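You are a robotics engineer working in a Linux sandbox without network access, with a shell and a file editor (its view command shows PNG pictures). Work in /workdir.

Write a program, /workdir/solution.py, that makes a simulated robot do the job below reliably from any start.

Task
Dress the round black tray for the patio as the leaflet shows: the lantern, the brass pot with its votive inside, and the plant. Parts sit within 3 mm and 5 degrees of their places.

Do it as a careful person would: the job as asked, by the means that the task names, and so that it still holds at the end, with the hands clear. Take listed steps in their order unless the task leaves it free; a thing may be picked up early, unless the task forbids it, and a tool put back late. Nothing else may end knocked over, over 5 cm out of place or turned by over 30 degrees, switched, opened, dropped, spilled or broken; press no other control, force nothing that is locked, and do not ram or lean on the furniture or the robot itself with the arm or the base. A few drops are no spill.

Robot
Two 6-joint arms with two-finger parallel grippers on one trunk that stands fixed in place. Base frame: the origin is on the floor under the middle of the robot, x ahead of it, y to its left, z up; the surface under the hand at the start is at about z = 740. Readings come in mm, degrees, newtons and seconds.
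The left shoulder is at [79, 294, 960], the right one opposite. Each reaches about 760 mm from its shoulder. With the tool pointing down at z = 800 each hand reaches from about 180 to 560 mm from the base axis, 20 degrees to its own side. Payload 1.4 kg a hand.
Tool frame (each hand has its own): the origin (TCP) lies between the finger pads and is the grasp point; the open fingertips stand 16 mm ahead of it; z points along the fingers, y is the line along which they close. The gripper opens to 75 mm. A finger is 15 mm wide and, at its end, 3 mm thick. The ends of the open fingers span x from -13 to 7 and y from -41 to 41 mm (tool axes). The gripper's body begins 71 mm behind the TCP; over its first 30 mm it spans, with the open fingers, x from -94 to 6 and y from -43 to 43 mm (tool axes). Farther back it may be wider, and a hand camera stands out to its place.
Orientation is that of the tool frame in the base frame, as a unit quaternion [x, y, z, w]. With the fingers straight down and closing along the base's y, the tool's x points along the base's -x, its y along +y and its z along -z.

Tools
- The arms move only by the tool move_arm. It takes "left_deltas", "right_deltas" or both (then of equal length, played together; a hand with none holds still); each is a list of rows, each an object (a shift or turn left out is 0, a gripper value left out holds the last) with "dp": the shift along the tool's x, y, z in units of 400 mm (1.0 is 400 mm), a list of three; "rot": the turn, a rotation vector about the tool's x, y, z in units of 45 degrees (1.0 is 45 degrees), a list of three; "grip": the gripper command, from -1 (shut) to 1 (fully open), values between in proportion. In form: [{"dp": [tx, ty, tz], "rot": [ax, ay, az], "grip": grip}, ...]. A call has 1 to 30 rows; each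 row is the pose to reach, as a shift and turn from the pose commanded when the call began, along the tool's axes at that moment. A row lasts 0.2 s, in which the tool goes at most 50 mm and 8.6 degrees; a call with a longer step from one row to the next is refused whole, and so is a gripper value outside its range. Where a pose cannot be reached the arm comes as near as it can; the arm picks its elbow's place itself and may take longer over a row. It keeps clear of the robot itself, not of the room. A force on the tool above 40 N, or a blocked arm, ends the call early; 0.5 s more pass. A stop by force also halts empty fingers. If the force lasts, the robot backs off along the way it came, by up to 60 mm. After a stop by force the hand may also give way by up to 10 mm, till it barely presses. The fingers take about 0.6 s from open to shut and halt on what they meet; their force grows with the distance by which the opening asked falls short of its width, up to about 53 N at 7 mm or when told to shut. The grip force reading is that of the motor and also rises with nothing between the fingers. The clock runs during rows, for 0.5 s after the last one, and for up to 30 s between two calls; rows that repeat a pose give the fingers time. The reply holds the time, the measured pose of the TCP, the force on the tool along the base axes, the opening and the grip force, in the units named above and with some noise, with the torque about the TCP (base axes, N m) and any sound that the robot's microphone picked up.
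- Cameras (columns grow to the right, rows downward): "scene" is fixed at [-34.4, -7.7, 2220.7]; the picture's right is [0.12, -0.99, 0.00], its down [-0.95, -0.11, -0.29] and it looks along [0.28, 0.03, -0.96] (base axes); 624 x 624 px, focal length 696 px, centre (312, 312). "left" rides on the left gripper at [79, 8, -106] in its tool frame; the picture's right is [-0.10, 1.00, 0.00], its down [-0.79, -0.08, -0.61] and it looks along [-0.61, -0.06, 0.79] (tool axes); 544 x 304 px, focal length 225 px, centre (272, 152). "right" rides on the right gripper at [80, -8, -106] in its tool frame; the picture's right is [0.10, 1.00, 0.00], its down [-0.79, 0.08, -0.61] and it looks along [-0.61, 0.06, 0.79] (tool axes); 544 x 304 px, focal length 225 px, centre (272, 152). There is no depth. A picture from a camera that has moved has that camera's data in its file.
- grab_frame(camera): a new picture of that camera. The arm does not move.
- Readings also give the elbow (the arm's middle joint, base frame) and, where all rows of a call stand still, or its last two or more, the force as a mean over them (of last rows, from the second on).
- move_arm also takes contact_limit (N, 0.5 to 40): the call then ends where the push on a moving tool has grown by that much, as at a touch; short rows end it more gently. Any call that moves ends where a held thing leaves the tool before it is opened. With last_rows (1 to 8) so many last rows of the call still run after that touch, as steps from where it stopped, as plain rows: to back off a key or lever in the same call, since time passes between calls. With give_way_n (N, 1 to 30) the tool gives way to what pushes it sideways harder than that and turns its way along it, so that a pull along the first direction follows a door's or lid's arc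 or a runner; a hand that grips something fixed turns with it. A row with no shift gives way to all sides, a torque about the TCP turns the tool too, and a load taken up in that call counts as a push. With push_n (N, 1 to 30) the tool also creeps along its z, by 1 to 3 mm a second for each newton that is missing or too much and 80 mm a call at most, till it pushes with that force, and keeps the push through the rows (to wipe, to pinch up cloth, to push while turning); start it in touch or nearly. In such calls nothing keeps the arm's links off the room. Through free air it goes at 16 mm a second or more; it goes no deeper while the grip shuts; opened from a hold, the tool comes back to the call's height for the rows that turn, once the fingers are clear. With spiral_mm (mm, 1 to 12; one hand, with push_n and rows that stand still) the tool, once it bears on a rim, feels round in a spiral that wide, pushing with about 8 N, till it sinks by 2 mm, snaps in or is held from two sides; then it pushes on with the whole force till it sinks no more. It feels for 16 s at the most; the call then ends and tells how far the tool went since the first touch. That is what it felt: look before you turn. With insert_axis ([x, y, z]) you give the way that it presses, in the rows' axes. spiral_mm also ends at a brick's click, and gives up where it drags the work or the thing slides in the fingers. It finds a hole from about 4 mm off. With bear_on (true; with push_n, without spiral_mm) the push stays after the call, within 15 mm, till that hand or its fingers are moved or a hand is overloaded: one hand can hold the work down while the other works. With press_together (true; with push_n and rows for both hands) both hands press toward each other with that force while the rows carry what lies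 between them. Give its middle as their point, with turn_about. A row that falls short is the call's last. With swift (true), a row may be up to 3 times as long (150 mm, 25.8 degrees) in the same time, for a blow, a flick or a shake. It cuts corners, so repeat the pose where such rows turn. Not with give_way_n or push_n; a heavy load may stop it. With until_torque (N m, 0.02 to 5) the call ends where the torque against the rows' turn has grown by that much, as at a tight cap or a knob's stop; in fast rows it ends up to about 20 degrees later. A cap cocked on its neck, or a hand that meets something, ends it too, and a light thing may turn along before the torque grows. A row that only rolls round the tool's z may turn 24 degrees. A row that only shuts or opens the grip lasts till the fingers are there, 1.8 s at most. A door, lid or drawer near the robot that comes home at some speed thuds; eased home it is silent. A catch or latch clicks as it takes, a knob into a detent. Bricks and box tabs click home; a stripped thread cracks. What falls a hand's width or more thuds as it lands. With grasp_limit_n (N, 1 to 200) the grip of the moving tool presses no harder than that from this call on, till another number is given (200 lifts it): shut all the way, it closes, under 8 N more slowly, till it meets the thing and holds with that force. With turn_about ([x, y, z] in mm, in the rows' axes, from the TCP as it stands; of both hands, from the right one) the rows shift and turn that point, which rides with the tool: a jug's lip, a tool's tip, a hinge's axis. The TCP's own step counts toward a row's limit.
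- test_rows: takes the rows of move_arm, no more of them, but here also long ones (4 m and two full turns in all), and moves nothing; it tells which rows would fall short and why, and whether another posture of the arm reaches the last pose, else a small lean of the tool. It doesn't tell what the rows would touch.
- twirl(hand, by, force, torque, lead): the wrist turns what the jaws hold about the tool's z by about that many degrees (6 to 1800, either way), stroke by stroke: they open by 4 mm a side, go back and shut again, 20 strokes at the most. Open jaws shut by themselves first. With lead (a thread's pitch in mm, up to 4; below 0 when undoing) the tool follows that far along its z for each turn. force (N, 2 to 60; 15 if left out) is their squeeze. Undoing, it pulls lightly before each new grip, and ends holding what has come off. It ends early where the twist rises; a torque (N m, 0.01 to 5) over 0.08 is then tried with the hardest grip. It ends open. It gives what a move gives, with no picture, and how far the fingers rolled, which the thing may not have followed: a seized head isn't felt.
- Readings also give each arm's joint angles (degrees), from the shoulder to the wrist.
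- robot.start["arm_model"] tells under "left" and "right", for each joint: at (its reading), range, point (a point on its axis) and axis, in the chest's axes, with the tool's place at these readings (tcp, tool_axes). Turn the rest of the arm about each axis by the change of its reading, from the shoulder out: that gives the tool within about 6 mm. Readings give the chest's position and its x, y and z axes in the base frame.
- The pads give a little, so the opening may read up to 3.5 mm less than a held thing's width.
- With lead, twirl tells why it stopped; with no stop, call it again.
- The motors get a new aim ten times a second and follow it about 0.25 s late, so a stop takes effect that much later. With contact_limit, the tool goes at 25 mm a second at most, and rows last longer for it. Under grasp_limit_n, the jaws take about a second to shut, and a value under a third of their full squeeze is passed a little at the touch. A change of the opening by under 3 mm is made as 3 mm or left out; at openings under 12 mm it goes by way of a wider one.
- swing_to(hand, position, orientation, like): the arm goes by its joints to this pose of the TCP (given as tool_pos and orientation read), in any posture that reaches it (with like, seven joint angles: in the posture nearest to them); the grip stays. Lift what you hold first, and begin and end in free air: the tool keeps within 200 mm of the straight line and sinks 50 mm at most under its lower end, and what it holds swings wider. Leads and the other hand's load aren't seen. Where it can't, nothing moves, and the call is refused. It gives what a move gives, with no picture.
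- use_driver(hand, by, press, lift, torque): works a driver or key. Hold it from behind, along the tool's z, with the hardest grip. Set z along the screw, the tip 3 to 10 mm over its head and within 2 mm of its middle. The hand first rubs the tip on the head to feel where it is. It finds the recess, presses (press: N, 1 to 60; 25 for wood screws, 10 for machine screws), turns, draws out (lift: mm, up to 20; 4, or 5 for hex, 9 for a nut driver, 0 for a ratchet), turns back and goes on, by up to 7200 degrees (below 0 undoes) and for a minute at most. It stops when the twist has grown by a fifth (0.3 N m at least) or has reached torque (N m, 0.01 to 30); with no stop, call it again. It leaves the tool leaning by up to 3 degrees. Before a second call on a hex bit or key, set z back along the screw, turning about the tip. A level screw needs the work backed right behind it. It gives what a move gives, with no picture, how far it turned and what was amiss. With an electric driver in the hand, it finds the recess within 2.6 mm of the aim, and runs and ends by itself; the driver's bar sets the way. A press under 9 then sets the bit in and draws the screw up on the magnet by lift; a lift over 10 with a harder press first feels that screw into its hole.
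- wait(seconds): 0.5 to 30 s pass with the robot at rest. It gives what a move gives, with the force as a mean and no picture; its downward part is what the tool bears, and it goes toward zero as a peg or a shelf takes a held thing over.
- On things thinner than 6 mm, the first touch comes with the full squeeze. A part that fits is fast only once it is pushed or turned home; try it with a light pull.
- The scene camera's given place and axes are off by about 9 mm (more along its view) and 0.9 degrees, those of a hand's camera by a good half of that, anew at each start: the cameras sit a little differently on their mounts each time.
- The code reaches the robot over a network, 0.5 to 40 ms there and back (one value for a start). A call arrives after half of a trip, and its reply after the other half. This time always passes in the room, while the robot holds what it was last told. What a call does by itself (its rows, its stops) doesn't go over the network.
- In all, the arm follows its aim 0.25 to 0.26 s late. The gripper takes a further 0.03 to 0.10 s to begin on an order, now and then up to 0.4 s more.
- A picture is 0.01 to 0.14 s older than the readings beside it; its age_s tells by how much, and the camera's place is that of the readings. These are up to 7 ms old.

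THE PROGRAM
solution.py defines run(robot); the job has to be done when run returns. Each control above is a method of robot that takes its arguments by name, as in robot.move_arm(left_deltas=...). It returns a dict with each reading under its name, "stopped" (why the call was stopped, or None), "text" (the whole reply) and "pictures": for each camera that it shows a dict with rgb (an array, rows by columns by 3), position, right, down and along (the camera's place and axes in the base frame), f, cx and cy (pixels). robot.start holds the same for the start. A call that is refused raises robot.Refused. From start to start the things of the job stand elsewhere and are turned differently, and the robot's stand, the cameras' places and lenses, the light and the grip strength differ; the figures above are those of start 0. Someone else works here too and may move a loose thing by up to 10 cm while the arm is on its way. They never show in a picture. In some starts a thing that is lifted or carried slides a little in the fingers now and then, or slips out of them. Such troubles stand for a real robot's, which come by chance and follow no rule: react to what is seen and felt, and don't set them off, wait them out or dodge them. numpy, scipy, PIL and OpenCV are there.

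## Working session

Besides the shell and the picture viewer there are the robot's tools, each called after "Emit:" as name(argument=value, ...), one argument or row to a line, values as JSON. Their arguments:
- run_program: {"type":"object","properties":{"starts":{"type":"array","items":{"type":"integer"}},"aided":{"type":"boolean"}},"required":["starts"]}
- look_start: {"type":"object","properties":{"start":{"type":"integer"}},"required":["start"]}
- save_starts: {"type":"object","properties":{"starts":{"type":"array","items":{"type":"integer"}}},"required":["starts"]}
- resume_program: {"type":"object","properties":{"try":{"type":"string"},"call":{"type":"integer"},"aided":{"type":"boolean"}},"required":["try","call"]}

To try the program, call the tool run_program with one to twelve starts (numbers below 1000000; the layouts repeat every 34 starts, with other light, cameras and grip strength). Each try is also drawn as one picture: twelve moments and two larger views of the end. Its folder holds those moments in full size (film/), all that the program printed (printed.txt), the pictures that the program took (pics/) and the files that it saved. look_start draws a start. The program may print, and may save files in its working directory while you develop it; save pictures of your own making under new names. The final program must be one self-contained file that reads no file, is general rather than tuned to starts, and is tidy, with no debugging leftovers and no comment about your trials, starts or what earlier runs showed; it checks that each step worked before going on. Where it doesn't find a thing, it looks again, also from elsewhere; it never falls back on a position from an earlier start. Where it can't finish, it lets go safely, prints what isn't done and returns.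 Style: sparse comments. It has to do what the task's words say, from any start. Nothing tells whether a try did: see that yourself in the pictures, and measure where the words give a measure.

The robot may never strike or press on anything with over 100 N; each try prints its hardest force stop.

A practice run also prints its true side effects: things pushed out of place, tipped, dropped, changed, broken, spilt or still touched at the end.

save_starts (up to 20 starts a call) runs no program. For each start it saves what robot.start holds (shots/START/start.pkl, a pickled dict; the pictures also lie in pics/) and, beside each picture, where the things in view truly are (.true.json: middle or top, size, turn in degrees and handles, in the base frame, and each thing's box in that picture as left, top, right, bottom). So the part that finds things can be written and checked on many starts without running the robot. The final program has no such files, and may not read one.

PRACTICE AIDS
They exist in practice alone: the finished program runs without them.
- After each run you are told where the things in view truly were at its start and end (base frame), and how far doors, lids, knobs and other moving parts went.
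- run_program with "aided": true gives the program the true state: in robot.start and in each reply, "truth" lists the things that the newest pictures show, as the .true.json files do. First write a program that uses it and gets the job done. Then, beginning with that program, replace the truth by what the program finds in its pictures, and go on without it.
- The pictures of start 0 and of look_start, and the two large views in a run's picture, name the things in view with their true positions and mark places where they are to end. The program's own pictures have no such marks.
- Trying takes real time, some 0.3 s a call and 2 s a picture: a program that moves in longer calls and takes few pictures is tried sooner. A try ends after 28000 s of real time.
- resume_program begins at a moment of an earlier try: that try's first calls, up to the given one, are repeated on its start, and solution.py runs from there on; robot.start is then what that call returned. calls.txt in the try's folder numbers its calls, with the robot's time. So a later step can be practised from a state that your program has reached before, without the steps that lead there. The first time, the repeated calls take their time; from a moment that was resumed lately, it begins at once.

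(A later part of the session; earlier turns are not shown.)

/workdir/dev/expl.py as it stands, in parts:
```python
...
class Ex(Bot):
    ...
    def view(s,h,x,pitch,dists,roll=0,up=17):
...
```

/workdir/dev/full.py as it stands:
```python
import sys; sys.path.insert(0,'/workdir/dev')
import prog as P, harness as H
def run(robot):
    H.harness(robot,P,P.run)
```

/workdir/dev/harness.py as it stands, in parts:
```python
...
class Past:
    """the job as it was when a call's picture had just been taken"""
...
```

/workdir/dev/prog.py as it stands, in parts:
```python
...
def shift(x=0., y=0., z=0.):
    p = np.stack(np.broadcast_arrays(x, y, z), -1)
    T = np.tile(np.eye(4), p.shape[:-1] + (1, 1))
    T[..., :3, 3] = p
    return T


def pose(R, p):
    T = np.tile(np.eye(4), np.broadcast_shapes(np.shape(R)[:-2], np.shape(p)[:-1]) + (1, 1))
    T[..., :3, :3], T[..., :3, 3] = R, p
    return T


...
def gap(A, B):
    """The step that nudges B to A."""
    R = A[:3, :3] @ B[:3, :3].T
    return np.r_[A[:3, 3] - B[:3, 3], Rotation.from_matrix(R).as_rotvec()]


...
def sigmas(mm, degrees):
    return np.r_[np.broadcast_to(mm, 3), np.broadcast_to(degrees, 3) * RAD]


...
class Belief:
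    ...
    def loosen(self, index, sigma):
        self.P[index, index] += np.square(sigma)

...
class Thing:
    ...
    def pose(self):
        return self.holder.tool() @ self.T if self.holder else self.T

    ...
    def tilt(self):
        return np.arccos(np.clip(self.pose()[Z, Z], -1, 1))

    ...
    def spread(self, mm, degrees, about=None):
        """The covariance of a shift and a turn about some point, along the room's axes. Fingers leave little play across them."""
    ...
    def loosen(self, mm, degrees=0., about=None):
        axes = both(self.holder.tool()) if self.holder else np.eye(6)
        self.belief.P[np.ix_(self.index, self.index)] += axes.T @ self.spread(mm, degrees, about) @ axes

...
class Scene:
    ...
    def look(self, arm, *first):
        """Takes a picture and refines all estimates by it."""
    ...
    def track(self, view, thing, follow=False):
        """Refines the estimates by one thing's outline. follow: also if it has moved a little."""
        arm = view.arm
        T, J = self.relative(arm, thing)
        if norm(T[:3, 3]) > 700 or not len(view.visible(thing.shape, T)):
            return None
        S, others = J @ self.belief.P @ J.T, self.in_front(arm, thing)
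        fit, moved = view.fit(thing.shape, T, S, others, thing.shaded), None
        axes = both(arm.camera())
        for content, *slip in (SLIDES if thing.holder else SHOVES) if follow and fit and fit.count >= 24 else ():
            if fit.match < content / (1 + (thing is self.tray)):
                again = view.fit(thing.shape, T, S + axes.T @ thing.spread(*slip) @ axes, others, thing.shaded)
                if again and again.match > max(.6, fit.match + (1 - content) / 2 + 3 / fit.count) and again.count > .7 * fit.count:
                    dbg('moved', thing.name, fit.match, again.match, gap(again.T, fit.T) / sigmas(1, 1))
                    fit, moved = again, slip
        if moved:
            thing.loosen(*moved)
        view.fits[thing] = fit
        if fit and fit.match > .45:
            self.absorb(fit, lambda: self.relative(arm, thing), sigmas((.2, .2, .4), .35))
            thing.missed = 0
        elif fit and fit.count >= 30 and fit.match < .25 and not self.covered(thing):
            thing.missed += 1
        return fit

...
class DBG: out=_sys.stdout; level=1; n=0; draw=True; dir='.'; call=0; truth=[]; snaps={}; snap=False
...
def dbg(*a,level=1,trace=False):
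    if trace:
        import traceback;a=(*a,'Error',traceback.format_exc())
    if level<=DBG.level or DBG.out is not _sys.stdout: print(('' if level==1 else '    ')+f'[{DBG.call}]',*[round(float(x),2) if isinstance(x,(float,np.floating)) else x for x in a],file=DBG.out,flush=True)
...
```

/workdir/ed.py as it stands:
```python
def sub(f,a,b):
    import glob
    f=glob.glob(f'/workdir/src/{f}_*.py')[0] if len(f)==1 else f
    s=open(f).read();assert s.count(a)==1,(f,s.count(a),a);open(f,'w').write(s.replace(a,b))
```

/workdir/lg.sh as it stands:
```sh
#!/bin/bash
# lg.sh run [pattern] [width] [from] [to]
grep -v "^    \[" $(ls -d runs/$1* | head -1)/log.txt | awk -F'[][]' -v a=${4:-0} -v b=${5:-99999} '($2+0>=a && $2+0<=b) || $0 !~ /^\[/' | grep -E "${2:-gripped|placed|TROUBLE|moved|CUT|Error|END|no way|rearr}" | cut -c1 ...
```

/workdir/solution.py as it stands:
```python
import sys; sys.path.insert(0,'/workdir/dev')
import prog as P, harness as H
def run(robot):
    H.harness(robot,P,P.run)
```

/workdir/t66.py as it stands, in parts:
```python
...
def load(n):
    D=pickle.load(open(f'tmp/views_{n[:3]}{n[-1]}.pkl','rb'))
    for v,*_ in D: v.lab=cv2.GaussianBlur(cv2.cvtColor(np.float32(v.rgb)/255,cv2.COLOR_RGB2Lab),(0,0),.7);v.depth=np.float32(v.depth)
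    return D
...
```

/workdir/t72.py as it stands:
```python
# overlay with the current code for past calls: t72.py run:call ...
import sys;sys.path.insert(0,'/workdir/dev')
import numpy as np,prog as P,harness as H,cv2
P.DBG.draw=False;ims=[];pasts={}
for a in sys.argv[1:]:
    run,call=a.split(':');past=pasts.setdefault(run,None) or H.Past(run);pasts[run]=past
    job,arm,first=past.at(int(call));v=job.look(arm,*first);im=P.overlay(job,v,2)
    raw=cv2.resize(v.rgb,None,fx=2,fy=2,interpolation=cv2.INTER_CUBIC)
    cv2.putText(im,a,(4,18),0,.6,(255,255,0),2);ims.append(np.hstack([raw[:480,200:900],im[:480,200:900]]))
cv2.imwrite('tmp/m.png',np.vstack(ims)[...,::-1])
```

View /workdir/tmp/m.png

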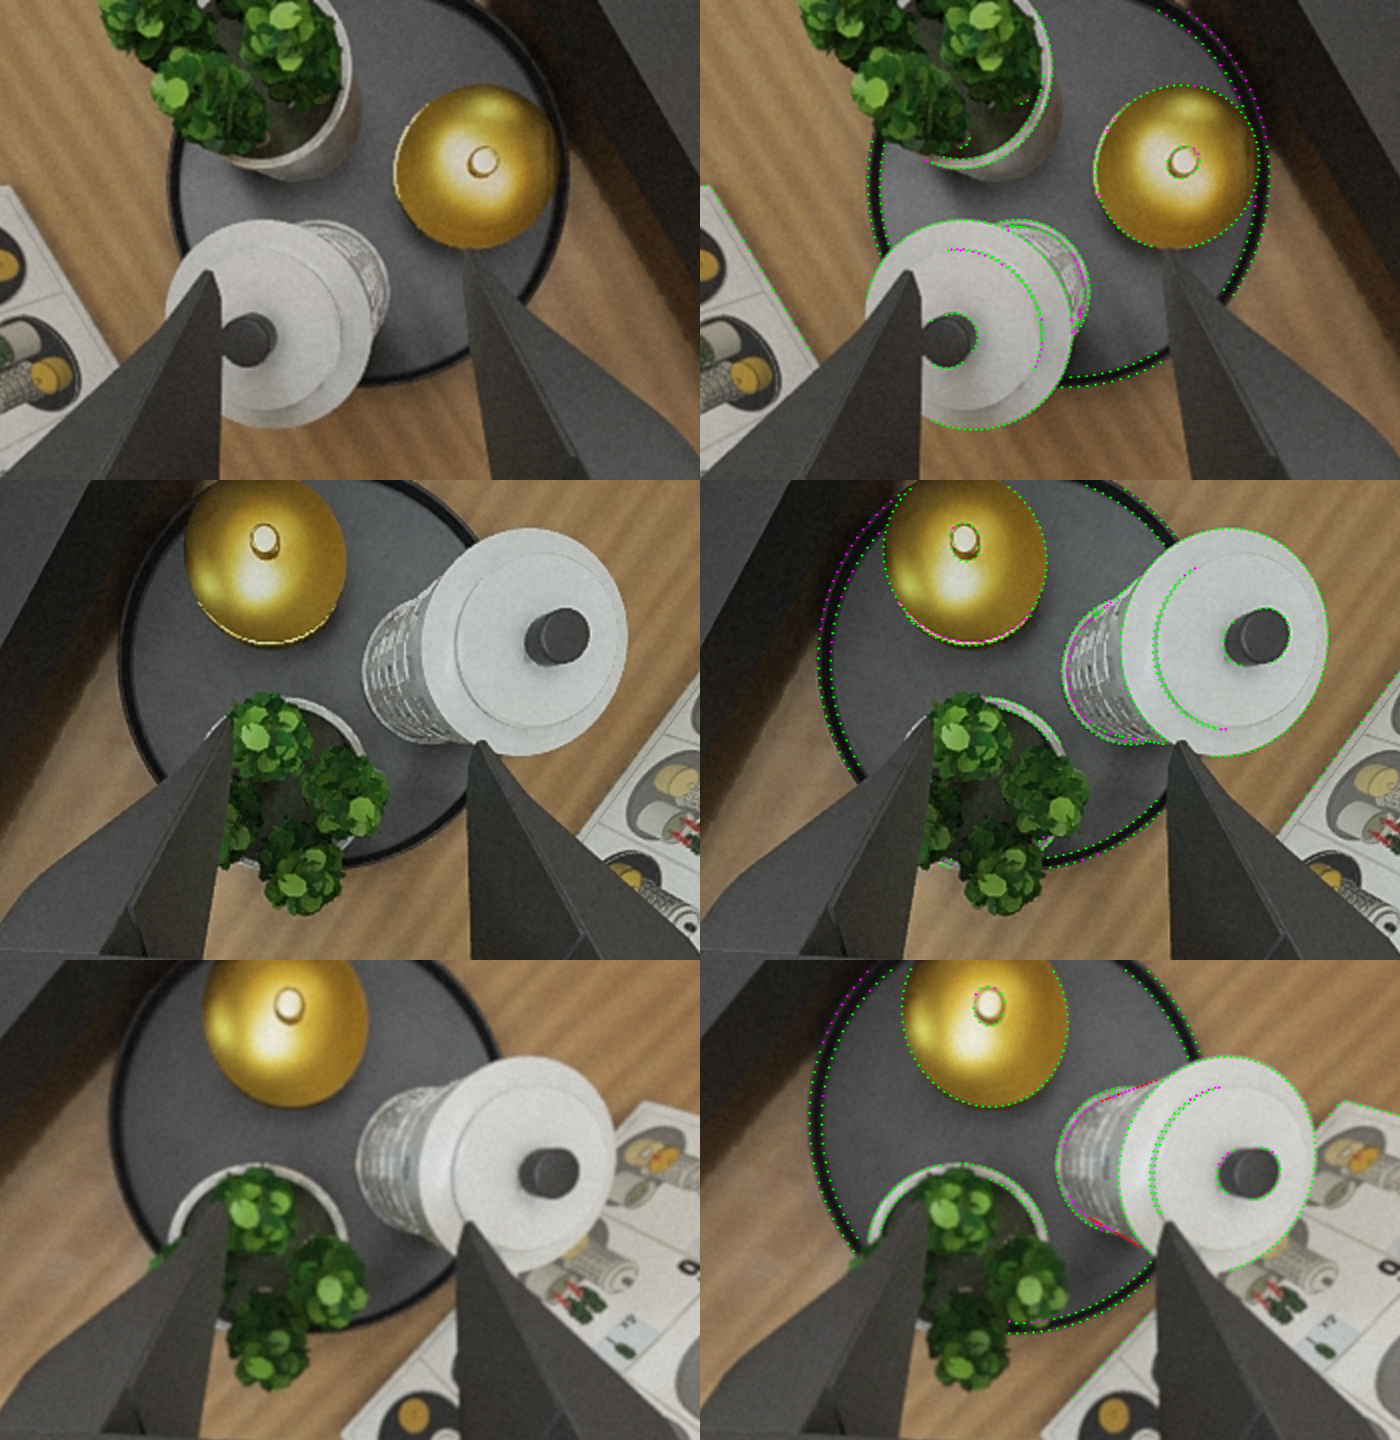

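```bash
cd /workdir && ./lg.sh 027_start129 "placed|TROUBLE|gripped|choose sprig|\] sprig|rearr|CUT|lifted" 150 300 800 | cut -c1-160 | head -50; cat > t92.py <<'E'
# true history of the sprigs and the block: t92.py run from to
import sys,glob,pickle;import numpy as np
d=glob.glob(f'runs/{sys.argv[1]}*')[0];log=pickle.load(open(d+'/log.pkl','rb'));seen=set()
for c,(n,k,r) in enumerate(log):
    for t in r.get('truth') or []:
        if ('sprig' in t['name'] or 'block' in t['name']) and int(sys.argv[2])<=c<=int(sys.argv[3]):
            key=(t['name'][-5:],tuple(np.round(np.array(t['centre'])/3)))
            if key not in seen: seen.add(key);print(c,t['name'][-5:],np.array(t['centre'],int),'tilt',t['tilt'],'yaw',t['yaw'])
E
python t92.py 027_start129 0 362 | head -40
```

```text
[306] gripped lantern lid 23.0
[309] lifted lantern lid 23.0 [-0.71  0.14  0.01 -0.2  -0.18  0.11]
[325] placed lantern lid [('lantern base', np.float64(0.8)), ('candle', np.float64(1.6)), ('sleeve', np.float64(0.7)), ('lantern lid', np.float64(0.6)
[341] sprig [ 591.1  -530.97  763.  ] [-0.67 -0.74  0.  ] 1.04
[341] sprig [ 420.42 -500.48  803.  ] [0.66 0.76 0.  ] 1.02
[341] sprig [ 554.98 -336.68  763.  ] [-0.55 -0.83  0.  ] 1.0
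[341] sprig [ 444.19 -415.54  835.42] [0.11 0.09 0.99] 0.84
[341] choose sprig right 3.0 pitch 76.0
[341] choose sprig None inf pitch None
[341] choose sprig None inf pitch None
[341] choose sprig right 0.0 pitch 48.0
[345] choose sprig right 0.0 pitch 48.0
[349] TROUBLE Trouble('the sprig is not where it was')
[365] sprig [ 592.41 -531.15  763.  ] [-0.65 -0.76  0.  ] 1.05
[365] sprig [ 420.86 -502.24  803.  ] [0.68 0.73 0.  ] 1.03
[365] sprig [ 555.02 -338.15  763.  ] [-0.53 -0.85  0.  ] 0.98
[365] sprig [ 445.1  -415.15  817.98] [0.12 0.18 0.98] 0.84
[365] choose sprig right 4.47 pitch 76.0
[365] choose sprig None inf pitch None
[365] choose sprig right 6.62 pitch 62.0
[365] choose sprig right 0.94 pitch 55.0
[369] choose sprig right 0.79 pitch 48.0
[378] gripped sprig 36.5
[381] lifted sprig 36.5 [ 3.11 -0.04 -0.15 -0.89  1.15 -0.56]
[410] placed sprig
[426] sprig [ 599.78 -628.99  763.  ] [0.82 0.57 0.  ] 1.07
[426] sprig [ 554.2  -338.23  763.  ] [-0.54 -0.84  0.  ] 1.04
[426] sprig [ 745.95 -631.75  763.  ] [-0.52 -0.85  0.  ] 0.91
[426] choose sprig None inf pitch None
[426] choose sprig right 3.41 pitch 69.0
[426] choose sprig None inf pitch None
[430] choose sprig right 3.19 pitch 69.0
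[440] gripped sprig 36.0
[443] lifted sprig 36.0 [ 0.27 -0.52 -1.54 -0.07 -0.23 -0.55]
[478] placed sprig
[478] choose sprig None inf pitch None
[478] choose sprig None inf pitch None
[482] rearrange 1.73 7 False
[490] gripped sprig 5.3
[493] lifted sprig 5.3 [ 1.8   0.17  1.11  0.14 -0.41 -0.14]
[502] choose sprig right 1.31 pitch 55.0
[502] choose sprig None inf pitch None
[506] choose sprig right 1.32 pitch 55.0
[515] gripped sprig 35.5
[518] lifted sprig 35.5 [-1.24 -0.29 -0.88  0.37 -0.32 -0.33]
[547] placed sprig
[547] choose sprig None inf pitch None
[552] choose sprig None inf pitch None
[552] TROUBLE Trouble('no sprig is within reach')
[552] choose sprig None inf pitch None
0 sprig [ 413 -504  802] tilt 90 yaw 138.0
0 sprig [ 439 -416  815] tilt 4 yaw -77.0
0 sprig [ 551 -335  762] tilt 90 yaw -31.0
0 sprig [ 586 -531  762] tilt 90 yaw -40.0
0 block [ 407 -466  760] tilt 0 yaw -77.0
```

```bash
cd /workdir && python t92.py 027_start129 362 430 | head -40; grep -E "^\[(34[1-9]|36[5-9]|37[0-9]|38[0-5])\]" runs/027_start129/log.txt | grep -vE "play|cand" | cut -c1-200 | head -60
```

```text
362 sprig [ 413 -504  802] tilt 90 yaw 138.0
362 sprig [ 439 -416  815] tilt 4 yaw -77.0
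362 sprig [ 551 -335  762] tilt 90 yaw -31.0
362 sprig [ 586 -531  762] tilt 90 yaw -40.0
362 block [ 407 -466  760] tilt 0 yaw -77.0
376 sprig [ 414 -503  803] tilt 91 yaw 136.0
376 sprig [ 443 -415  815] tilt 5 yaw -78.0
376 block [ 409 -465  761] tilt 1 yaw -78.0
377 sprig [ 433 -519  803] tilt 90 yaw -42.0
380 sprig [ 579 -614  763] tilt 90 yaw -55.0
380 sprig [ 443 -411  860] tilt 9 yaw -77.0
380 sprig [ 698 -605  763] tilt 90 yaw -32.0
380 block [ 434 -467  760] tilt 0 yaw -43.0
382 sprig [ 591 -631  763] tilt 90 yaw -55.0
382 sprig [ 377 -124  924] tilt 10 yaw 13.0
382 sprig [ 740 -631  763] tilt 90 yaw -32.0
386 sprig [ 378 -122  926] tilt 9 yaw 14.0
388 sprig [ 378 -121  927] tilt 9 yaw 14.0
393 sprig [ 373 -122  907] tilt 0 yaw 15.0
395 sprig [ 370 -128  901] tilt 0 yaw 15.0
396 sprig [ 370 -128  902] tilt 0 yaw 15.0
397 sprig [ 370 -127  898] tilt 0 yaw 14.0
399 sprig [ 370 -128  883] tilt 1 yaw 14.0
401 sprig [ 369 -128  869] tilt 0 yaw 15.0
403 sprig [ 370 -127  858] tilt 0 yaw 15.0
[341] look 152 right blok:59/98 sprg:26/100
[341] sprig [ 591.1  -530.97  763.  ] [-0.67 -0.74  0.  ] 1.04
[341] sprig [ 420.42 -500.48  803.  ] [0.66 0.76 0.  ] 1.02
[341] sprig [ 554.98 -336.68  763.  ] [-0.55 -0.83  0.  ] 1.0
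[341] sprig [ 444.19 -415.54  835.42] [0.11 0.09 0.99] 0.84
[341] choose sprig right 3.0 pitch 76.0
[341] choose sprig None inf pitch None
[341] choose sprig None inf pitch None
[341] choose sprig right 0.0 pitch 48.0
[343] look 153 right tray:44/100 blok:19/95 plar:159/96 sprg:26/96 sprg:24/100
[343]      | sprig true [ 439 -416  815] t4 y-77 err [ 5.2  0.5 20.4] t7.9
[343] leafy [0.93 0.91 0.13 0.75]
[345] look 154 right tray:70/96 blok:26/69 leat:39/97 plar:62/95 lane:15/93 slee:23/52 sprg:22/95 sprg:24/100
[345]      | sprig true [ 439 -416  815] t4 y-77 err [ 5.2  0.5 20.4] t7.9
[345] leafy [0.85 0.84 0.03 0.5 ]
[345] choose sprig right 0.0 pitch 48.0
[347] look 155 right leat:36/72 sprg:24/100
[347]      | sprig true [ 439 -416  815] t4 y-77 err [ 5.2  0.5 20.4] t7.9
[347] leafy [0.57 0.   0.   0.67]
[349] look 156 right sprg:18/39 leat:35/77 sprg:24/92
[349]      | sprig true [ 439 -416  815] t4 y-77 err [ 5.2  0.5 20.4] t7.9
[349] leafy [0.51 0.56 0.   0.44]
[349] TROUBLE Trouble('the sprig is not where it was')
[365] look 163 right blok:60/98 sprg:26/96
[365] sprig [ 592.41 -531.15  763.  ] [-0.65 -0.76  0.  ] 1.05
[365] sprig [ 420.86 -502.24  803.  ] [0.68 0.73 0.  ] 1.03
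[365] sprig [ 555.02 -338.15  763.  ] [-0.53 -0.85  0.  ] 0.98
[365] sprig [ 445.1  -415.15  817.98] [0.12 0.18 0.98] 0.84
[365] choose sprig right 4.47 pitch 76.0
[365] choose sprig None inf pitch None
[365] choose sprig right 6.62 pitch 62.0
[365] choose sprig right 0.94 pitch 55.0
[367] look 164 right tray:34/100 blok:23/96 plar:130/94 sprg:26/100 sprg:24/100
[367]      | sprig true [ 439 -416  815] t4 y-77 err [6.1 0.8 3. ] t12.5
[367] leafy [0.93 0.86 0.27 0.78]
[369] look 165 right tray:69/91 blok:23/91 leat:34/100 plar:44/93 lane:15/100 slee:20/45 sprg:24/96 sprg:26/100
[369]      | sprig true [ 439 -416  815] t4 y-77 err [6.1 0.8 3. ] t12.5
[369] leafy [0.93 0.85 0.16 0.44]
[369] choose sprig right 0.79 pitch 48.0
[371] look 166 right sprg:30/100 sprg:26/100
[371]      | sprig true [ 439 -416  815] t4 y-77 err [6.1 0.8 3. ] t12.5
[371] leafy [0.79 0.   0.13 0.  ]
[373] look 167 right sprg:16/75 blok:30/63 sprg:30/93 sprg:26/100
[373]      | sprig true [ 439 -416  815] t4 y-77 err [8.4 2.3 2.7] t9.5
[373] leafy [0.84 0.63 0.21 0.2 ]
[375] look 168 right sprg:26/77 blok:111/68 sprg:30/83 sprg:28/100
[375]      | sprig true [ 439 -416  815] t4 y-77 err [6.3 2.4 2.4] t7.8
[375] leafy [0.78 0.55 0.   0.44]
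[375] at grasp [ 2.57  2.1  -0.32 -0.97  2.99 -0.37]
[378] gripped sprig 36.5
[379] look 169 right sprg:18/61 blok:109/47 sprg:30/0 sprg:28/100
[379]      | sprig true [ 444 -414  815] t7 y-77 err [3.9 1.5 2.6] t7.9
[381] look 170 right sprg:50/88 blok:23/26 sprg:30/0 sprg:26/0
[381]      | sprig true [ 443 -411  860] t9 y-77 err [5.2 0.9 0.4] t7.9
[381] lifted sprig 36.5 [ 3.11 -0.04 -0.15 -0.89  1.15 -0.56]
[384] look 171 right sprg:50/90 leat:37/100 land:110/96 slee:70/64
[384]      | planter true [ 345 -152  794] t0 y-90 err [ 6.5  1.1 -0.5] t0.1 | sprig true [ 377 -123  924] t10 y14 err [ 6.2 -0.  -0.1] t3.2
```

```bash
cd /workdir && python t72.py 027_start129:369 027_start129:375 027_start129:379 2>&1 | tail -1; python - <<'E'
import pickle,numpy as np
log=pickle.load(open('runs/027_start129/log.pkl','rb'))
for c in range(372,382):
    n,k,r=log[c]
    if n=='move_arm': print(c,r['right_tool_pos'],r['right_contact_force'],r['right_width'],[ (t['name'][-5:],t['centre']) for t in r.get('truth',[]) if 'sprig' in t['name'] or 'block' in t['name']], [kk for kk in r if 'sound' in kk or 'heard' in kk])
E
```

```text
[0] look 3 right sprg:18/61 blok:109/47 sprg:30/0 sprg:28/100
372 [445.4, -406.9, 867.9] [-0.2, 0.4, 3.2] 63.6 [('sprig', [413.0, -504.0, 802.0]), ('sprig', [439.0, -416.0, 815.0]), ('sprig', [551.0, -335.0, 762.0]), ('sprig', [586.0, -531.0, 762.0]), ('block', [407.0, -466.0, 760.0])] []
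374 [440.9, -407.5, 831.5] [1.3, 2.1, 3.1] 63.6 [('sprig', [413.0, -504.0, 802.0]), ('sprig', [439.0, -416.0, 815.0]), ('sprig', [551.0, -335.0, 762.0]), ('sprig', [586.0, -531.0, 762.0]), ('block', [407.0, -466.0, 760.0])] []
376 [441.9, -406.8, 832.2] [-0.6, 0.3, 0.3] 41.8 [('sprig', [414.0, -503.0, 803.0]), ('sprig', [443.0, -415.0, 815.0]), ('sprig', [551.0, -335.0, 762.0]), ('sprig', [586.0, -531.0, 762.0]), ('block', [409.0, -465.0, 761.0])] []
377 [442.6, -406.6, 832.2] [0.5, -0.8, 1.0] 36.5 [('sprig', [433.0, -519.0, 803.0]), ('sprig', [444.0, -414.0, 815.0]), ('sprig', [551.0, -335.0, 762.0]), ('sprig', [586.0, -531.0, 762.0]), ('block', [409.0, -466.0, 761.0])] []
378 [442.6, -406.6, 832.3] [-0.5, -0.6, 0.0] 36.5 [('sprig', [432.0, -518.0, 803.0]), ('sprig', [444.0, -414.0, 815.0]), ('sprig', [551.0, -335.0, 762.0]), ('sprig', [586.0, -531.0, 762.0]), ('block', [409.0, -466.0, 761.0])] []
380 [444.3, -404.7, 878.3] [0.1, -1.3, -5.3] 36.5 [('sprig', [579.0, -614.0, 763.0]), ('sprig', [443.0, -411.0, 860.0]), ('sprig', [551.0, -335.0, 762.0]), ('sprig', [698.0, -605.0, 763.0]), ('block', [434.0, -467.0, 760.0])] []
```

View /workdir/tmp/m.png

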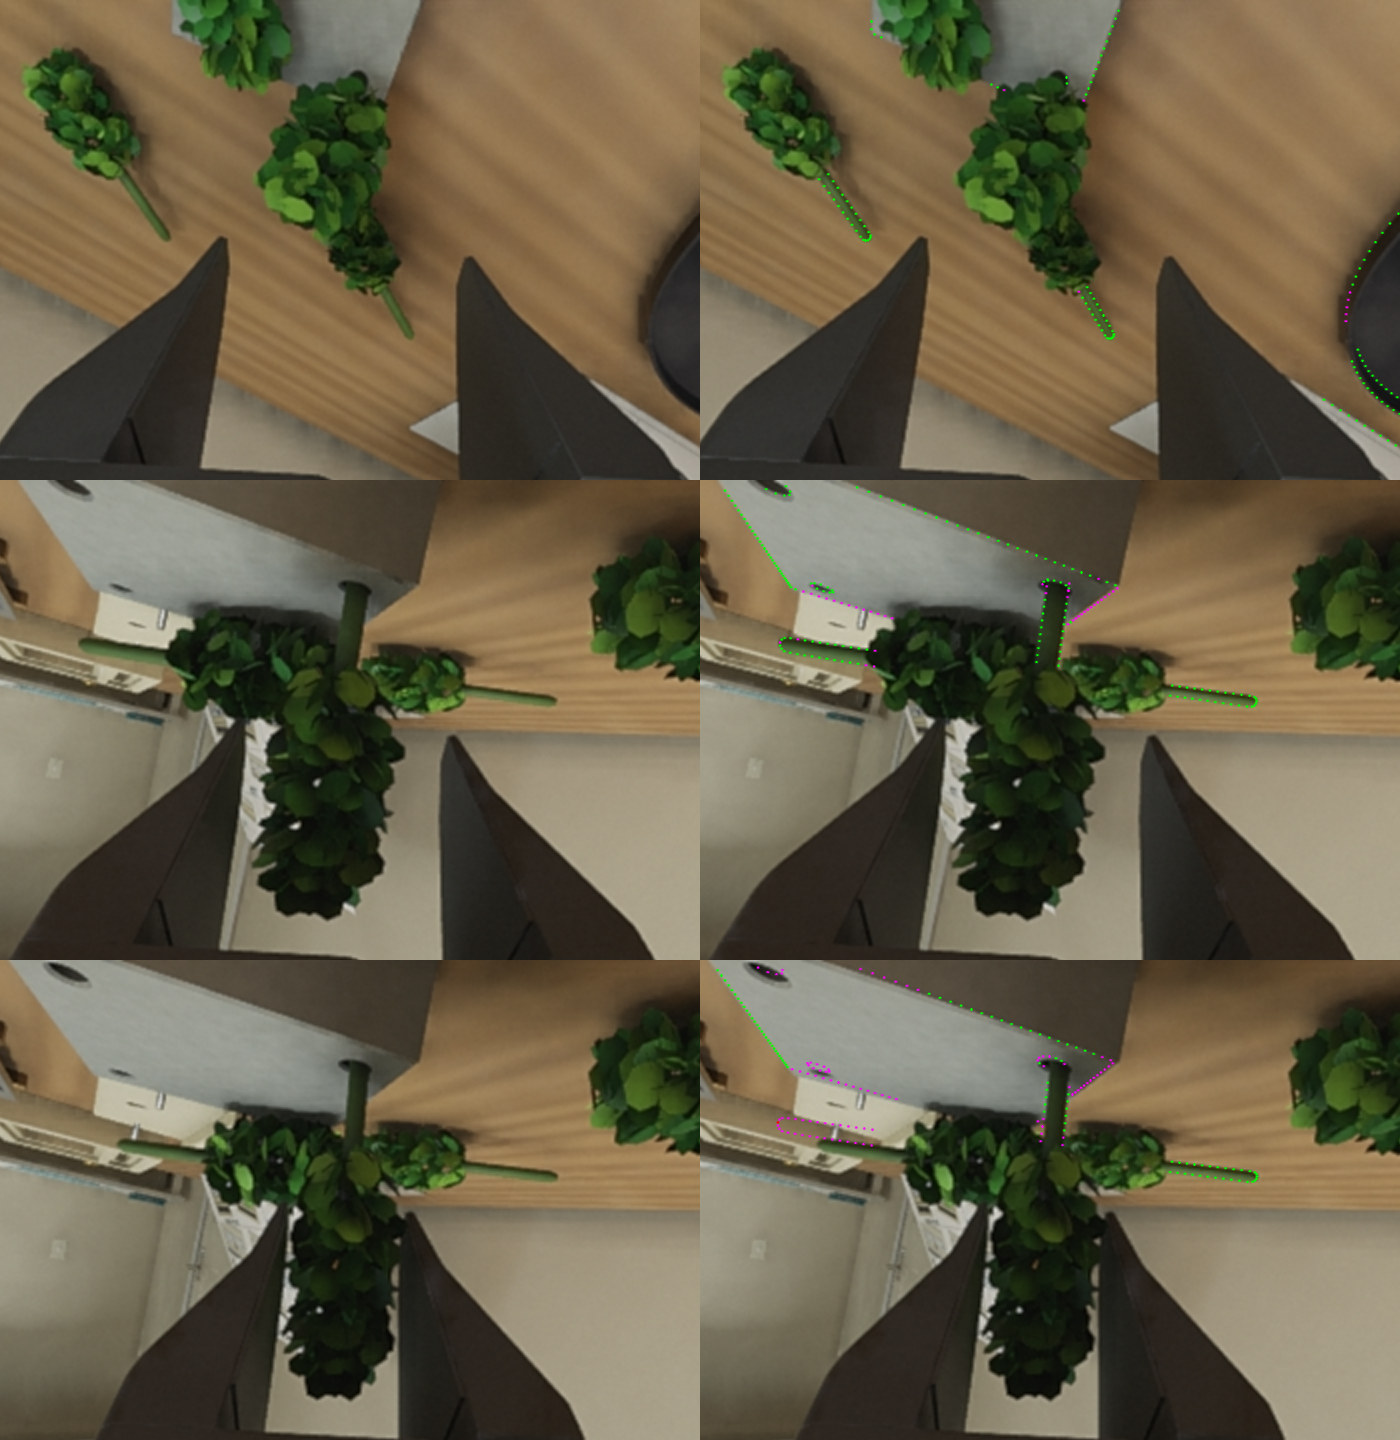

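```bash
cd /workdir && ./lg.sh 027_start132 "placed|TROUBLE|gripped|choose sprig|\] sprig|rearr|CUT|lifted" 150 330 480 | cut -c1-160 | head -32;python t92.py 027_start132 0 420 | head -30; python - <<'E'
import pickle,numpy as np,glob,json
for s in range(34):
    f=glob.glob(f'shots/{s}/**/*scene*.true.json',recursive=True)[0];T=json.load(open(f));T=T['things'] if isinstance(T,dict) else T
    sp=[t for t in T if 'sprig' in t['name']];b=[t for t in T if 'block' in t['name']]
    odd=[(np.array(t['centre'],int).tolist(),t['tilt']) for t in sp if t['centre'][2]>765]
    if odd: print(s,len(sp),odd,b and b[0]['centre'])
E
```

```text
[342] placed lantern lid [('lantern base', np.float64(0.1)), ('candle', np.float64(0.5)), ('sleeve', np.float64(1.0)), ('lantern lid', np.float64(0.8)
[358] sprig [ 380.2  -469.26  763.  ] [-0.82 -0.57  0.  ] 1.05
[358] sprig [ 636.28 -373.07  763.  ] [-0.81 -0.59  0.  ] 1.03
[358] sprig [ 343.33 -355.59  803.  ] [0.55 0.83 0.  ] 1.03
[358] sprig [ 450.02 -311.52  811.75] [ 0.09 -0.1   0.99] 0.89
[358] choose sprig None inf pitch None
[358] choose sprig None inf pitch None
[358] choose sprig right 1.1 pitch 55.0
[358] choose sprig right 0.0 pitch 48.0
[362] choose sprig right 0.0 pitch 48.0
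[371] gripped sprig 36.7
[374] lifted sprig 36.7 [-7.81 -2.82  2.22  1.56 -2.08 -1.27]
[403] placed sprig
[403] choose sprig None inf pitch None
[403] choose sprig None inf pitch None
[403] choose sprig right 0.43 pitch 48.0
[407] TROUBLE Trouble('the sprig cannot be made out')
[422] sprig [ 377.01 -468.65  763.  ] [-0.83 -0.56  0.  ] 1.06
[422] sprig [ 634.64 -373.74  763.  ] [-0.81 -0.59  0.  ] 1.0
[422] sprig [340.61 127.46 798.84] [-0.36  0.84 -0.41] 0.51
[422] choose sprig None inf pitch None
[422] choose sprig None inf pitch None
[422] choose sprig None inf pitch None
[426] rearrange 3.82 37 False
[435] gripped sprig 36.0
[438] lifted sprig 36.0 [ 3.05  0.77  3.19 -0.21  0.56  0.79]
[447] choose sprig None inf pitch None
[447] choose sprig right 1.91 pitch 48.0
[447] choose sprig None inf pitch None
[451] choose sprig right 2.26 pitch 48.0
[461] gripped sprig 35.6
[464] lifted sprig 35.6 [ 0.76 -0.26  1.64  0.43 -0.12 -0.08]
0 sprig [ 344 -355  802] tilt 90 yaw -32.0
0 sprig [ 453 -321  815] tilt 3 yaw -90.0
0 sprig [ 386 -467  762] tilt 90 yaw -55.0
0 sprig [ 641 -370  762] tilt 90 yaw -53.0
0 block [ 410 -360  760] tilt 0 yaw -90.0
369 sprig [ 260 -381  763] tilt 78 yaw -164.0
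369 sprig [ 454 -325  815] tilt 4 yaw -87.0
370 sprig [-214 -359   24] tilt 86 yaw -83.0
371 sprig [-213 -343   23] tilt 90 yaw -90.0
373 sprig [ 454 -325  860] tilt 4 yaw -88.0
375 sprig [385 -13 924] tilt 3 yaw -36.0
380 sprig [386 -10 926] tilt 3 yaw -35.0
385 sprig [380 -16 906] tilt 1 yaw -35.0
387 sprig [377 -18 899] tilt 1 yaw -35.0
389 sprig [377 -17 895] tilt 1 yaw -35.0
393 sprig [378 -17 881] tilt 0 yaw -35.0
395 sprig [378 -17 871] tilt 1 yaw -35.0
397 sprig [378 -16 858] tilt 0 yaw -35.0
399 sprig [378 -18 858] tilt 2 yaw -35.0
4 5 [([515, -485, 803], 90)] [507.0, -465.0, 760.0]
13 4 [([416, -230, 779], 69)] []
16 5 [([525, -385, 803], 90)] [510.0, -360.0, 760.0]
19 4 [([438, -219, 815], 2)] []
27 5 [([413, -504, 802], 90), ([439, -416, 815], 4)] [407.0, -466.0, 760.0]
29 5 [([450, -450, 815], 0)] [410.0, -410.0, 760.0]
30 5 [([344, -355, 802], 90), ([453, -321, 815], 3)] [410.0, -360.0, 760.0]
32 5 [([421, -489, 802], 90)] [439.0, -443.0, 760.0]
33 5 [([420, -263, 803], 90)] [460.0, -310.0, 760.0]
```

```bash
cd /workdir && python t72.py 027_start132:362 027_start132:366 027_start132:368 2>&1 | tail -1; python - <<'E'
import pickle,numpy as np
log=pickle.load(open('runs/027_start132/log.pkl','rb'))
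for c in range(361,372):
    n,k,r=log[c]
    print(c,n,r.get('right_tool_pos'),r.get('right_contact_force'),r.get('right_width'),[ (t['name'][-5:],np.int32(t['centre']).tolist()) for t in r.get('truth',[]) if 'block' in t['name'] or 'sprig' in t['name'] and t['centre'][0]<460 and t['centre'][1]>-460])
E
grep -E "^\[(36[2-9])\]" runs/027_start132/log.txt | grep -vE "play|cand" | cut -c1-200
```

```text
[0] look 3 right blok:80/65 leat:41/100 sprg:14/71
361 move_arm [448.3, -289.4, 913.1] [8.9, 2.1, 0.9] 74.9 [('sprig', [344, -355, 802]), ('sprig', [453, -321, 815]), ('block', [410, -360, 760])]
362 grab_frame None None None [('sprig', [344, -355, 802]), ('sprig', [453, -321, 815]), ('block', [410, -360, 760])]
363 move_arm [447.7, -318.3, 894.9] [7.8, 0.9, -0.8] 64.1 [('sprig', [344, -355, 802]), ('sprig', [453, -321, 815]), ('block', [410, -360, 760])]
364 grab_frame None None None [('sprig', [344, -355, 802]), ('sprig', [453, -321, 815]), ('block', [410, -360, 760])]
365 move_arm [448.2, -317.2, 876.8] [-0.4, 0.0, 3.6] 64.1 [('sprig', [344, -355, 802]), ('sprig', [453, -321, 815]), ('block', [410, -360, 760])]
366 grab_frame None None None [('sprig', [344, -355, 802]), ('sprig', [453, -321, 815]), ('block', [410, -360, 760])]
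367 move_arm [446.5, -325.9, 835.5] [0.2, 2.3, 4.5] 64.1 [('sprig', [344, -355, 802]), ('sprig', [453, -321, 815]), ('block', [410, -360, 760])]
368 grab_frame None None None [('sprig', [344, -355, 802]), ('sprig', [453, -321, 815]), ('block', [410, -360, 760])]
369 move_arm [447.4, -326.6, 836.4] [1.4, -0.4, -0.2] 41.8 [('sprig', [260, -381, 763]), ('sprig', [454, -325, 815]), ('block', [411, -361, 760])]
370 move_arm [447.4, -326.6, 836.5] [0.6, 0.3, 0.2] 36.7 [('sprig', [-214, -359, 24]), ('sprig', [454, -325, 815]), ('block', [411, -361, 760])]
371 move_arm [447.4, -326.6, 836.5] [0.4, 0.4, -0.5] 36.7 [('sprig', [-213, -343, 23]), ('sprig', [454, -325, 815]), ('block', [411, -361, 760])]
[362] look 159 right leat:46/100 blok:36/83 tray:32/97 plar:120/98 sprg:22/91
[362]      | sprig true [ 453 -321  815] t3 y-90 err [-3.   9.5 -3.3] t7.9
[362] leafy [0.93 0.58 0.13 0.36]
[362] choose sprig right 0.0 pitch 48.0
[364] look 160 right blok:47/89 leat:51/100
[364]      | sprig true [ 453 -321  815] t3 y-90 err [-3.   9.5 -3.3] t7.9
[364] leafy [0.82 0.   0.01 0.4 ]
[366] look 161 right sprg:18/50 blok:68/93 leat:49/100
[366]      | sprig true [ 453 -321  815] t3 y-90 err [-5.1 -0.8 -4.2] t8.1
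[366] leafy [0.86 0.67 0.   0.  ]
[368] look 162 right blok:80/65 leat:41/100 sprg:14/71
[368]      | sprig true [ 453 -321  815] t3 y-90 err [-5.1 -0.8 -4.2] t8.1
[368] leafy [0.76 0.89 0.   0.67]
[368] at grasp [-0.45 -0.26  0.32 -0.22  0.15  0.09]
```

View /workdir/tmp/m.png

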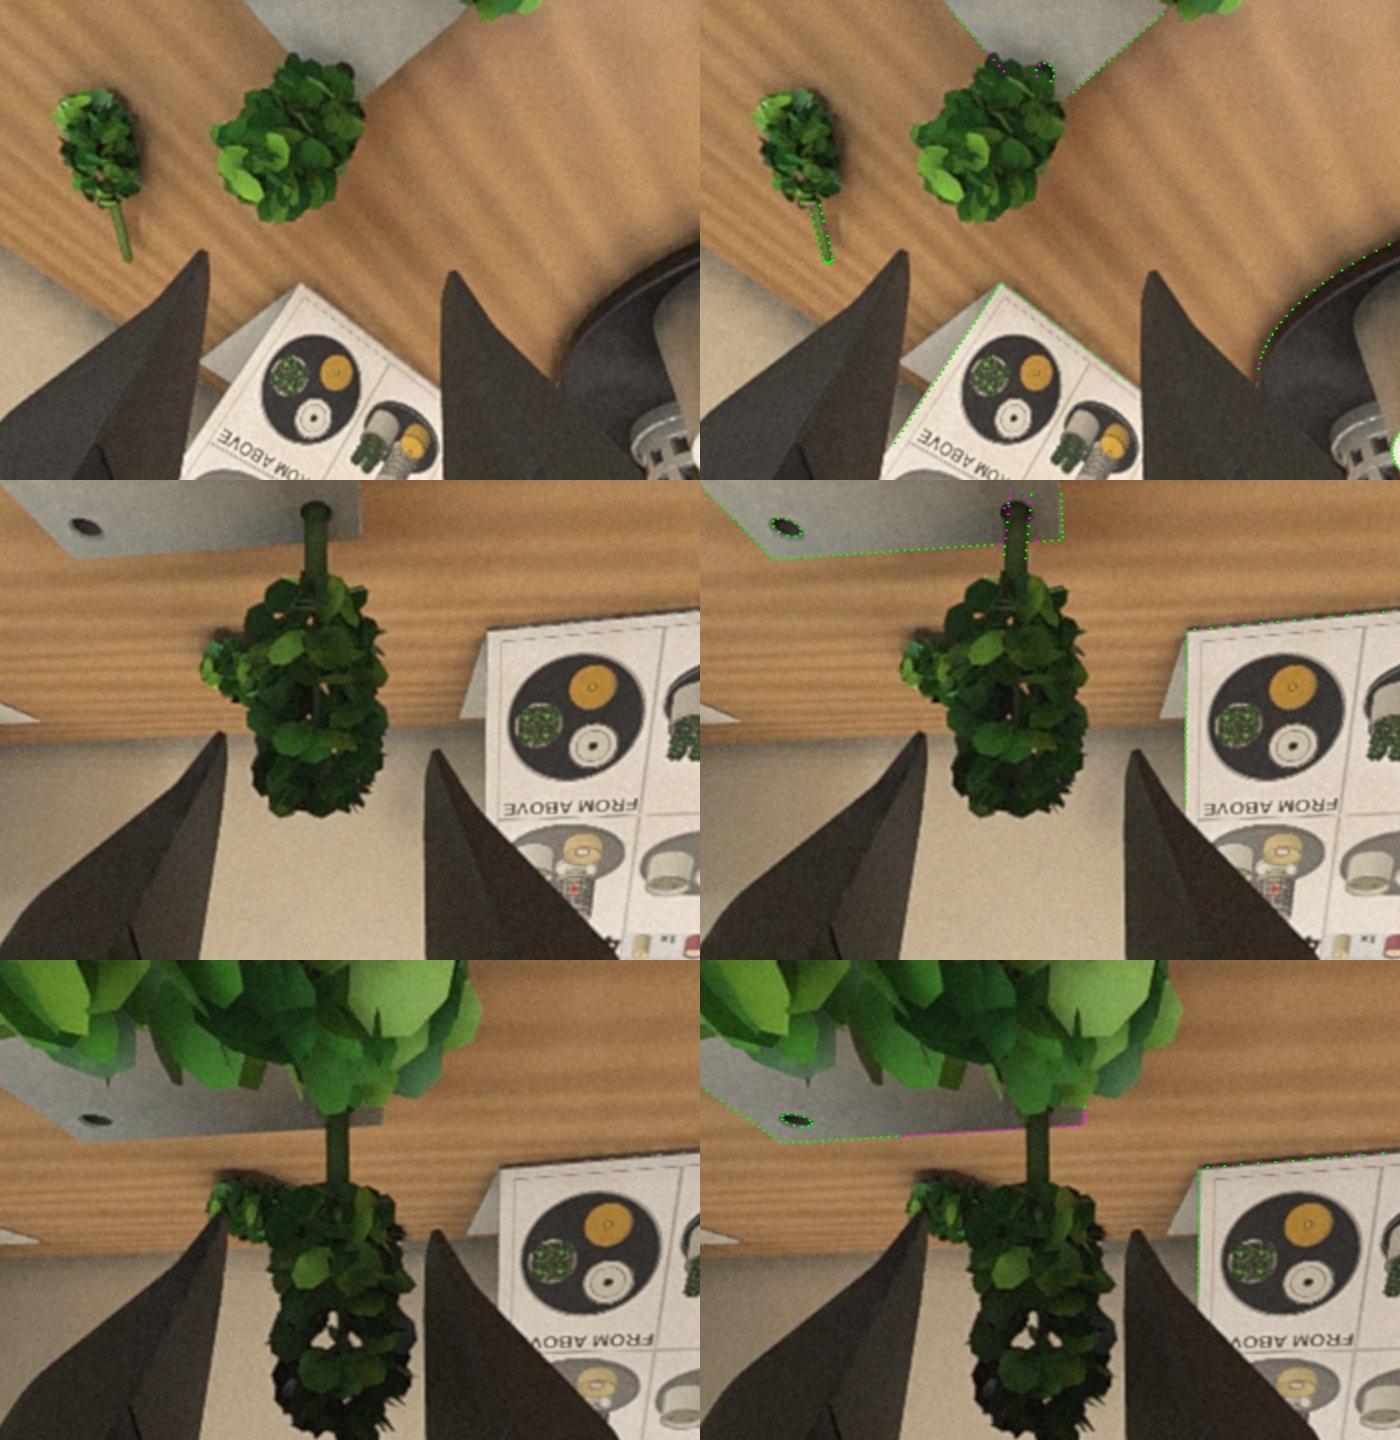

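```bash
cd /workdir && grep -E "^\[(66[6-9]|67[0-9]|68[0-9]|69[0-9])\] look" runs/027_start127/log.txt | cut -c1-60; grep -n "HOLES\|SOCKETS\|LEAVES" src/b_shapes.py src/a_geom.py | head; python - <<'E'
import glob,re,numpy as np
# matches of the first-listed sprig when loose, with errors
rows=[]
for d in sorted(glob.glob('runs/02[5-7]*')):
    L=open(d+'/log.txt').read().split('\n')
    for i,l in enumerate(L[:-1]):
        m=re.match(r'\[(\d+)\] look \d+ right sprg:(\d+)/(\d+)',l)
        e=re.match(r'\[\d+\]      \| sprig true \[(.*?)\] t(\d+) y(\S+) err \[(.*?)\]',L[i+1])
        if m and e and int(e[2])>60:
            yaw=np.radians(float(e[3])+90);er=np.array(e[4].split(),float);rows.append((int(m[2]),int(m[3]),abs(er[0]*np.cos(yaw)+er[1]*np.sin(yaw)),d[5:],m[1]))
a=np.array([r[:3] for r in rows]);print(len(a),np.percentile(a[:,1],[1,5,10,25,50]),np.percentile(a[:,2],[50,90,95,99]))
print([r for r in rows if r[2]>6.5][:40])
E
```

```text
[666] look 279 right sprg:38/68 tray:43/67 plar:49/22
[668] look 280 right sprg:24/62 tray:32/81 plar:117/91 blok:
[670] look 281 right sprg:22/64 tray:34/85 plar:122/92 blok:
[672] look 282 right sprg:21/71 tray:68/69 plar:161/85 potd:
[674] look 283 right sprg:40/75 tray:34/59 plar:49/88 blok:1
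[676] look 284 right sprg:44/64 tray:25/60 plar:21/90
[678] look 285 right sprg:54/56 tray:16/81
[682] look 286 right sprg:52/67 tray:19/95
[684] look 287 right sprg:52/62 tray:26/65 blok:26/100
[687] look 288 right plar:100/96 sprg:50/62 potd:88/50 pott:
[690] look 289 left plar:175/90 sprg:32/81 tray:40/82 land:4
[692] look 290 left plar:177/88 sprg:34/59 tray:81/96 potd:1
[694] look 291 left plar:175/88 sprg:34/65 tray:64/98 potd:1
[696] look 292 left plar:175/86 sprg:32/62 tray:67/99 potd:1
[698] look 293 left plar:175/83 sprg:32/50 tray:67/100 potd:
src/b_shapes.py:128:HOLES = circle(34.6, 78.1, (45 + 90 * np.arange(4)) * RAD)
src/b_shapes.py:129:SOCKETS = circle(56.6, 40., (45 + 90 * np.arange(4)) * RAD)
src/b_shapes.py:133:LEAVES = 101.
src/b_shapes.py:173:        + [(r, z, PALE, side, ALL, x, y) for x, y, z in HOLES for r, side in ((7.05, IN), (4.05, OUT))],
src/b_shapes.py:177:        walls=[(3.5, 5, 3.5, 55, GREEN)], kg=.02, tip=True, give=4, waist=LEAVES),
src/b_shapes.py:181:        rings=[(4.3, z, PALE, OUT, ALL, x, y) for x, y, z in SOCKETS],
1594 [25. 56. 71. 89. 95.] [ 4.29837462 10.85304167 12.4        15.12473174]
[(40, 100, np.float64(7.4678302716152025), '025_start104', '339'), (40, 100, np.float64(7.384926514359698), '025_start104', '341'), (18, 89, np.float64(7.355991690921053), '025_start104', '343'), (22, 86, np.float64(7.382976157829482), '025_start104', '345'), (30, 40, np.float64(7.3270568674824075), '025_start104', '347'), (34, 26, np.float64(7.3270568674824075), '025_start104', '349'), (40, 100, np.float64(7.3251065109521925), '025_start104', '368'), (40, 100, np.float64(7.269187220605117), '025_start104', '370'), (14, 93, np.float64(7.296171687513547), '025_start104', '374'), (32, 50, np.float64(7.267236864074901), '025_start104', '376'), (31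, 29, np.float64(6.708043960604154), '025_start104', '380'), (29, 72, np.float64(7.051361128807465), '025_start104', '382'), (38, 100, np.float64(6.740865332997302), '025_start104', '441'), (36, 97, np.float64(6.840850102512941), '025_start104', '443'), (34, 100, np.float64(6.839104861869212), '025_start104', '445'), (34, 94, np.float64(6.939089631384852), '025_start104', '447'), (16, 88, np.float64(6.939089631384852), '025_start104', '449'), (16, 94, np.float64(6.9), '025_start104', '453'), (38, 95, np.float64(8.859443971254573), '025_start107', '420'), (34, 94, np.float64(8.85246832388016), '025_start107', '422'), (36, 100, np.float64(8.85246832388016), '025_start107', '424'), (37, 100, np.float64(8.85246832388016), '025_start107', '426'), (42, 83, np.float64(8.85246832388016), '025_start107', '428'), (42, 100, np.float64(9.701446437493114), '025_start107', '432'), (41, 100, np.float64(9.636568269339195), '025_start107', '434'), (40, 98, np.float64(10.300868163462999), '025_start107', '461'), (40, 80, np.float64(10.29593262930733), '025_start107', '463'), (36, 94, np.float64(10.300868163462999), '025_start107', '465'), (38, 95, np.float64(10.447138903786833), '025_start107', '467'), (38, 71, np.float64(10.52027427394875), '025_start107', '469'), (15, 67, np.float64(9.053528978727833), '025_start107', '473'), (15, 80, np.float64(9.862055942491496), '025_start107', '475'), (15, 80, np.float64(10.560013669617582), '025_start107', '477'), (34, 79, np.float64(10.51428134532189), '025_start107', '481'), (20, 95, np.float64(10.37363471007121), '025_start107', '483'), (20, 90, np.float64(10.388417267111922), '025_start107', '485'), (21, 95, np.float64(10.247770631861242), '025_start107', '487'), (40, 92, np.float64(10.529063902362603), '025_start107', '489'), (44, 68, np.float64(10.262553188901954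), '025_start107', '491'), (52, 65, np.float64(10.262553188901954), '025_start107', '493')]
```

```bash
cd /workdir && cat ed.py && python - <<'E'
from ed import sub
sub('e','''        if moved:
            thing.loosen(*moved)
''','''        for slide in (-8, 8, -16, 16) if follow and thing.shape.tip and fit and fit.count >= 20 and fit.match < .8 else ():
            slip = 4 * abs(thing.pose()[:3, 2]), 0
            again = view.fit(thing.shape, T @ shift(z=slide), S + axes.T @ thing.spread(*slip) @ axes, others)
            if again and again.match > max(.87, fit.match + .12 + 2 / fit.count) and again.count > .9 * fit.count:
                dbg('moved along', slide, fit.count, fit.match, again.count, again.match, gap(again.T, fit.T) / sigmas(1, 1))
                fit, moved = again, (4 * slip[0] + 1, 1)
        if moved:
            thing.loosen(*moved)
''')
E
python build.py; cat > t93.py <<'E'
# replays the looks that follow a sprig and lists axial jumps
import sys,re,io;sys.path.insert(0,'/workdir/dev')
import numpy as np,prog as P,harness as H
P.DBG.draw=False;P.DBG.snap=False
for run in sys.argv[1:]:
    p=H.Past(run);txt=open(p.dir+'/log.txt').read();n=0
    for c,cnt,m in re.findall(r'\[(\d+)\] look \d+ \w+ (?:plar:\S+ )?sprg:(\d+)/(\d+)',txt):
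        if int(cnt)>=20 and int(m)<80 and int(c) in p.snaps:
            job,arm,first=p.at(int(c));s=[t for t in first if t.name=='sprig']
            if not s: continue
            P.DBG.out=io.StringIO();job.look(arm,*first);n+=1
            for l in P.DBG.out.getvalue().split('\n'):
                if 'along' in l: print(run,c,'held' if s[0].holder else 'loose',round(s[0].tilt()/P.RAD),l[4:],flush=True)
    print(run,n,'low looks')
E
python t93.py 027_start127 027_start128 027_start129 027_start130 027_start131 027_start132 027_start133 027_start134 025_start125 025_start114 026_start112 026_start120 026_start127 2>&1 | tail -60 | cut -c1-170
```

```text
def sub(f,a,b):
    import glob
    f=glob.glob(f'/workdir/src/{f}_*.py')[0] if len(f)==1 else f
    s=open(f).read();assert s.count(a)==1,(f,s.count(a),a);open(f,'w').write(s.replace(a,b))
027_start127 486 loose 90 moved along -8 38 0.79 38 1.0 [ 4.24 -3.4  -3.89  0.03  0.04 -0.32]
027_start127 488 loose 90 moved along 8 36 0.72 38 0.97 [ 3.35 -7.12 -7.32  0.02 -0.   -0.07]
027_start127 694 held 3 moved along -16 34 0.65 32 0.97 [ 9.15 -9.75  8.38  0.01  0.01 -0.09]
027_start127 37 low looks
027_start128 10 low looks
027_start129 17 low looks
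027_start130 382 held 0 moved along -8 36 0.75 34 0.94 [-5.68 -1.87  5.51 -0.05  0.08 -0.06]
027_start130 389 held 0 moved along 8 32 0.78 32 0.97 [-3.16  2.92 -2.93  0.01  0.1  -0.1 ]
027_start130 19 low looks
027_start131 467 held 1 moved along 8 32 0.75 32 0.97 [-1.01  2.56 -2.46  0.32  0.49 -0.18]
027_start131 26 low looks
027_start132 11 low looks
027_start133 11 low looks
027_start134 18 low looks
025_start125 17 low looks
025_start114 11 low looks
026_start112 13 low looks
026_start120 10 low looks
026_start127 802 loose 90 moved along -8 38 0.71 38 1.0 [ 4.73 -3.81 -4.6   0.07 -0.07 -0.23]
026_start127 804 loose 90 moved along 8 36 0.69 38 1.0 [ 3.43 -7.2  -8.15  0.02 -0.01 -0.21]
026_start127 806 loose 90 moved along 8 26 0.65 30 0.97 [  1.41  -7.6  -11.37  -0.03  -0.15  -0.09]
026_start127 855 held 0 moved along 8 42 0.71 44 0.89 [ 0.17 -0.2   0.28  0.24  0.13 -0.39]
026_start127 22 low looks
```

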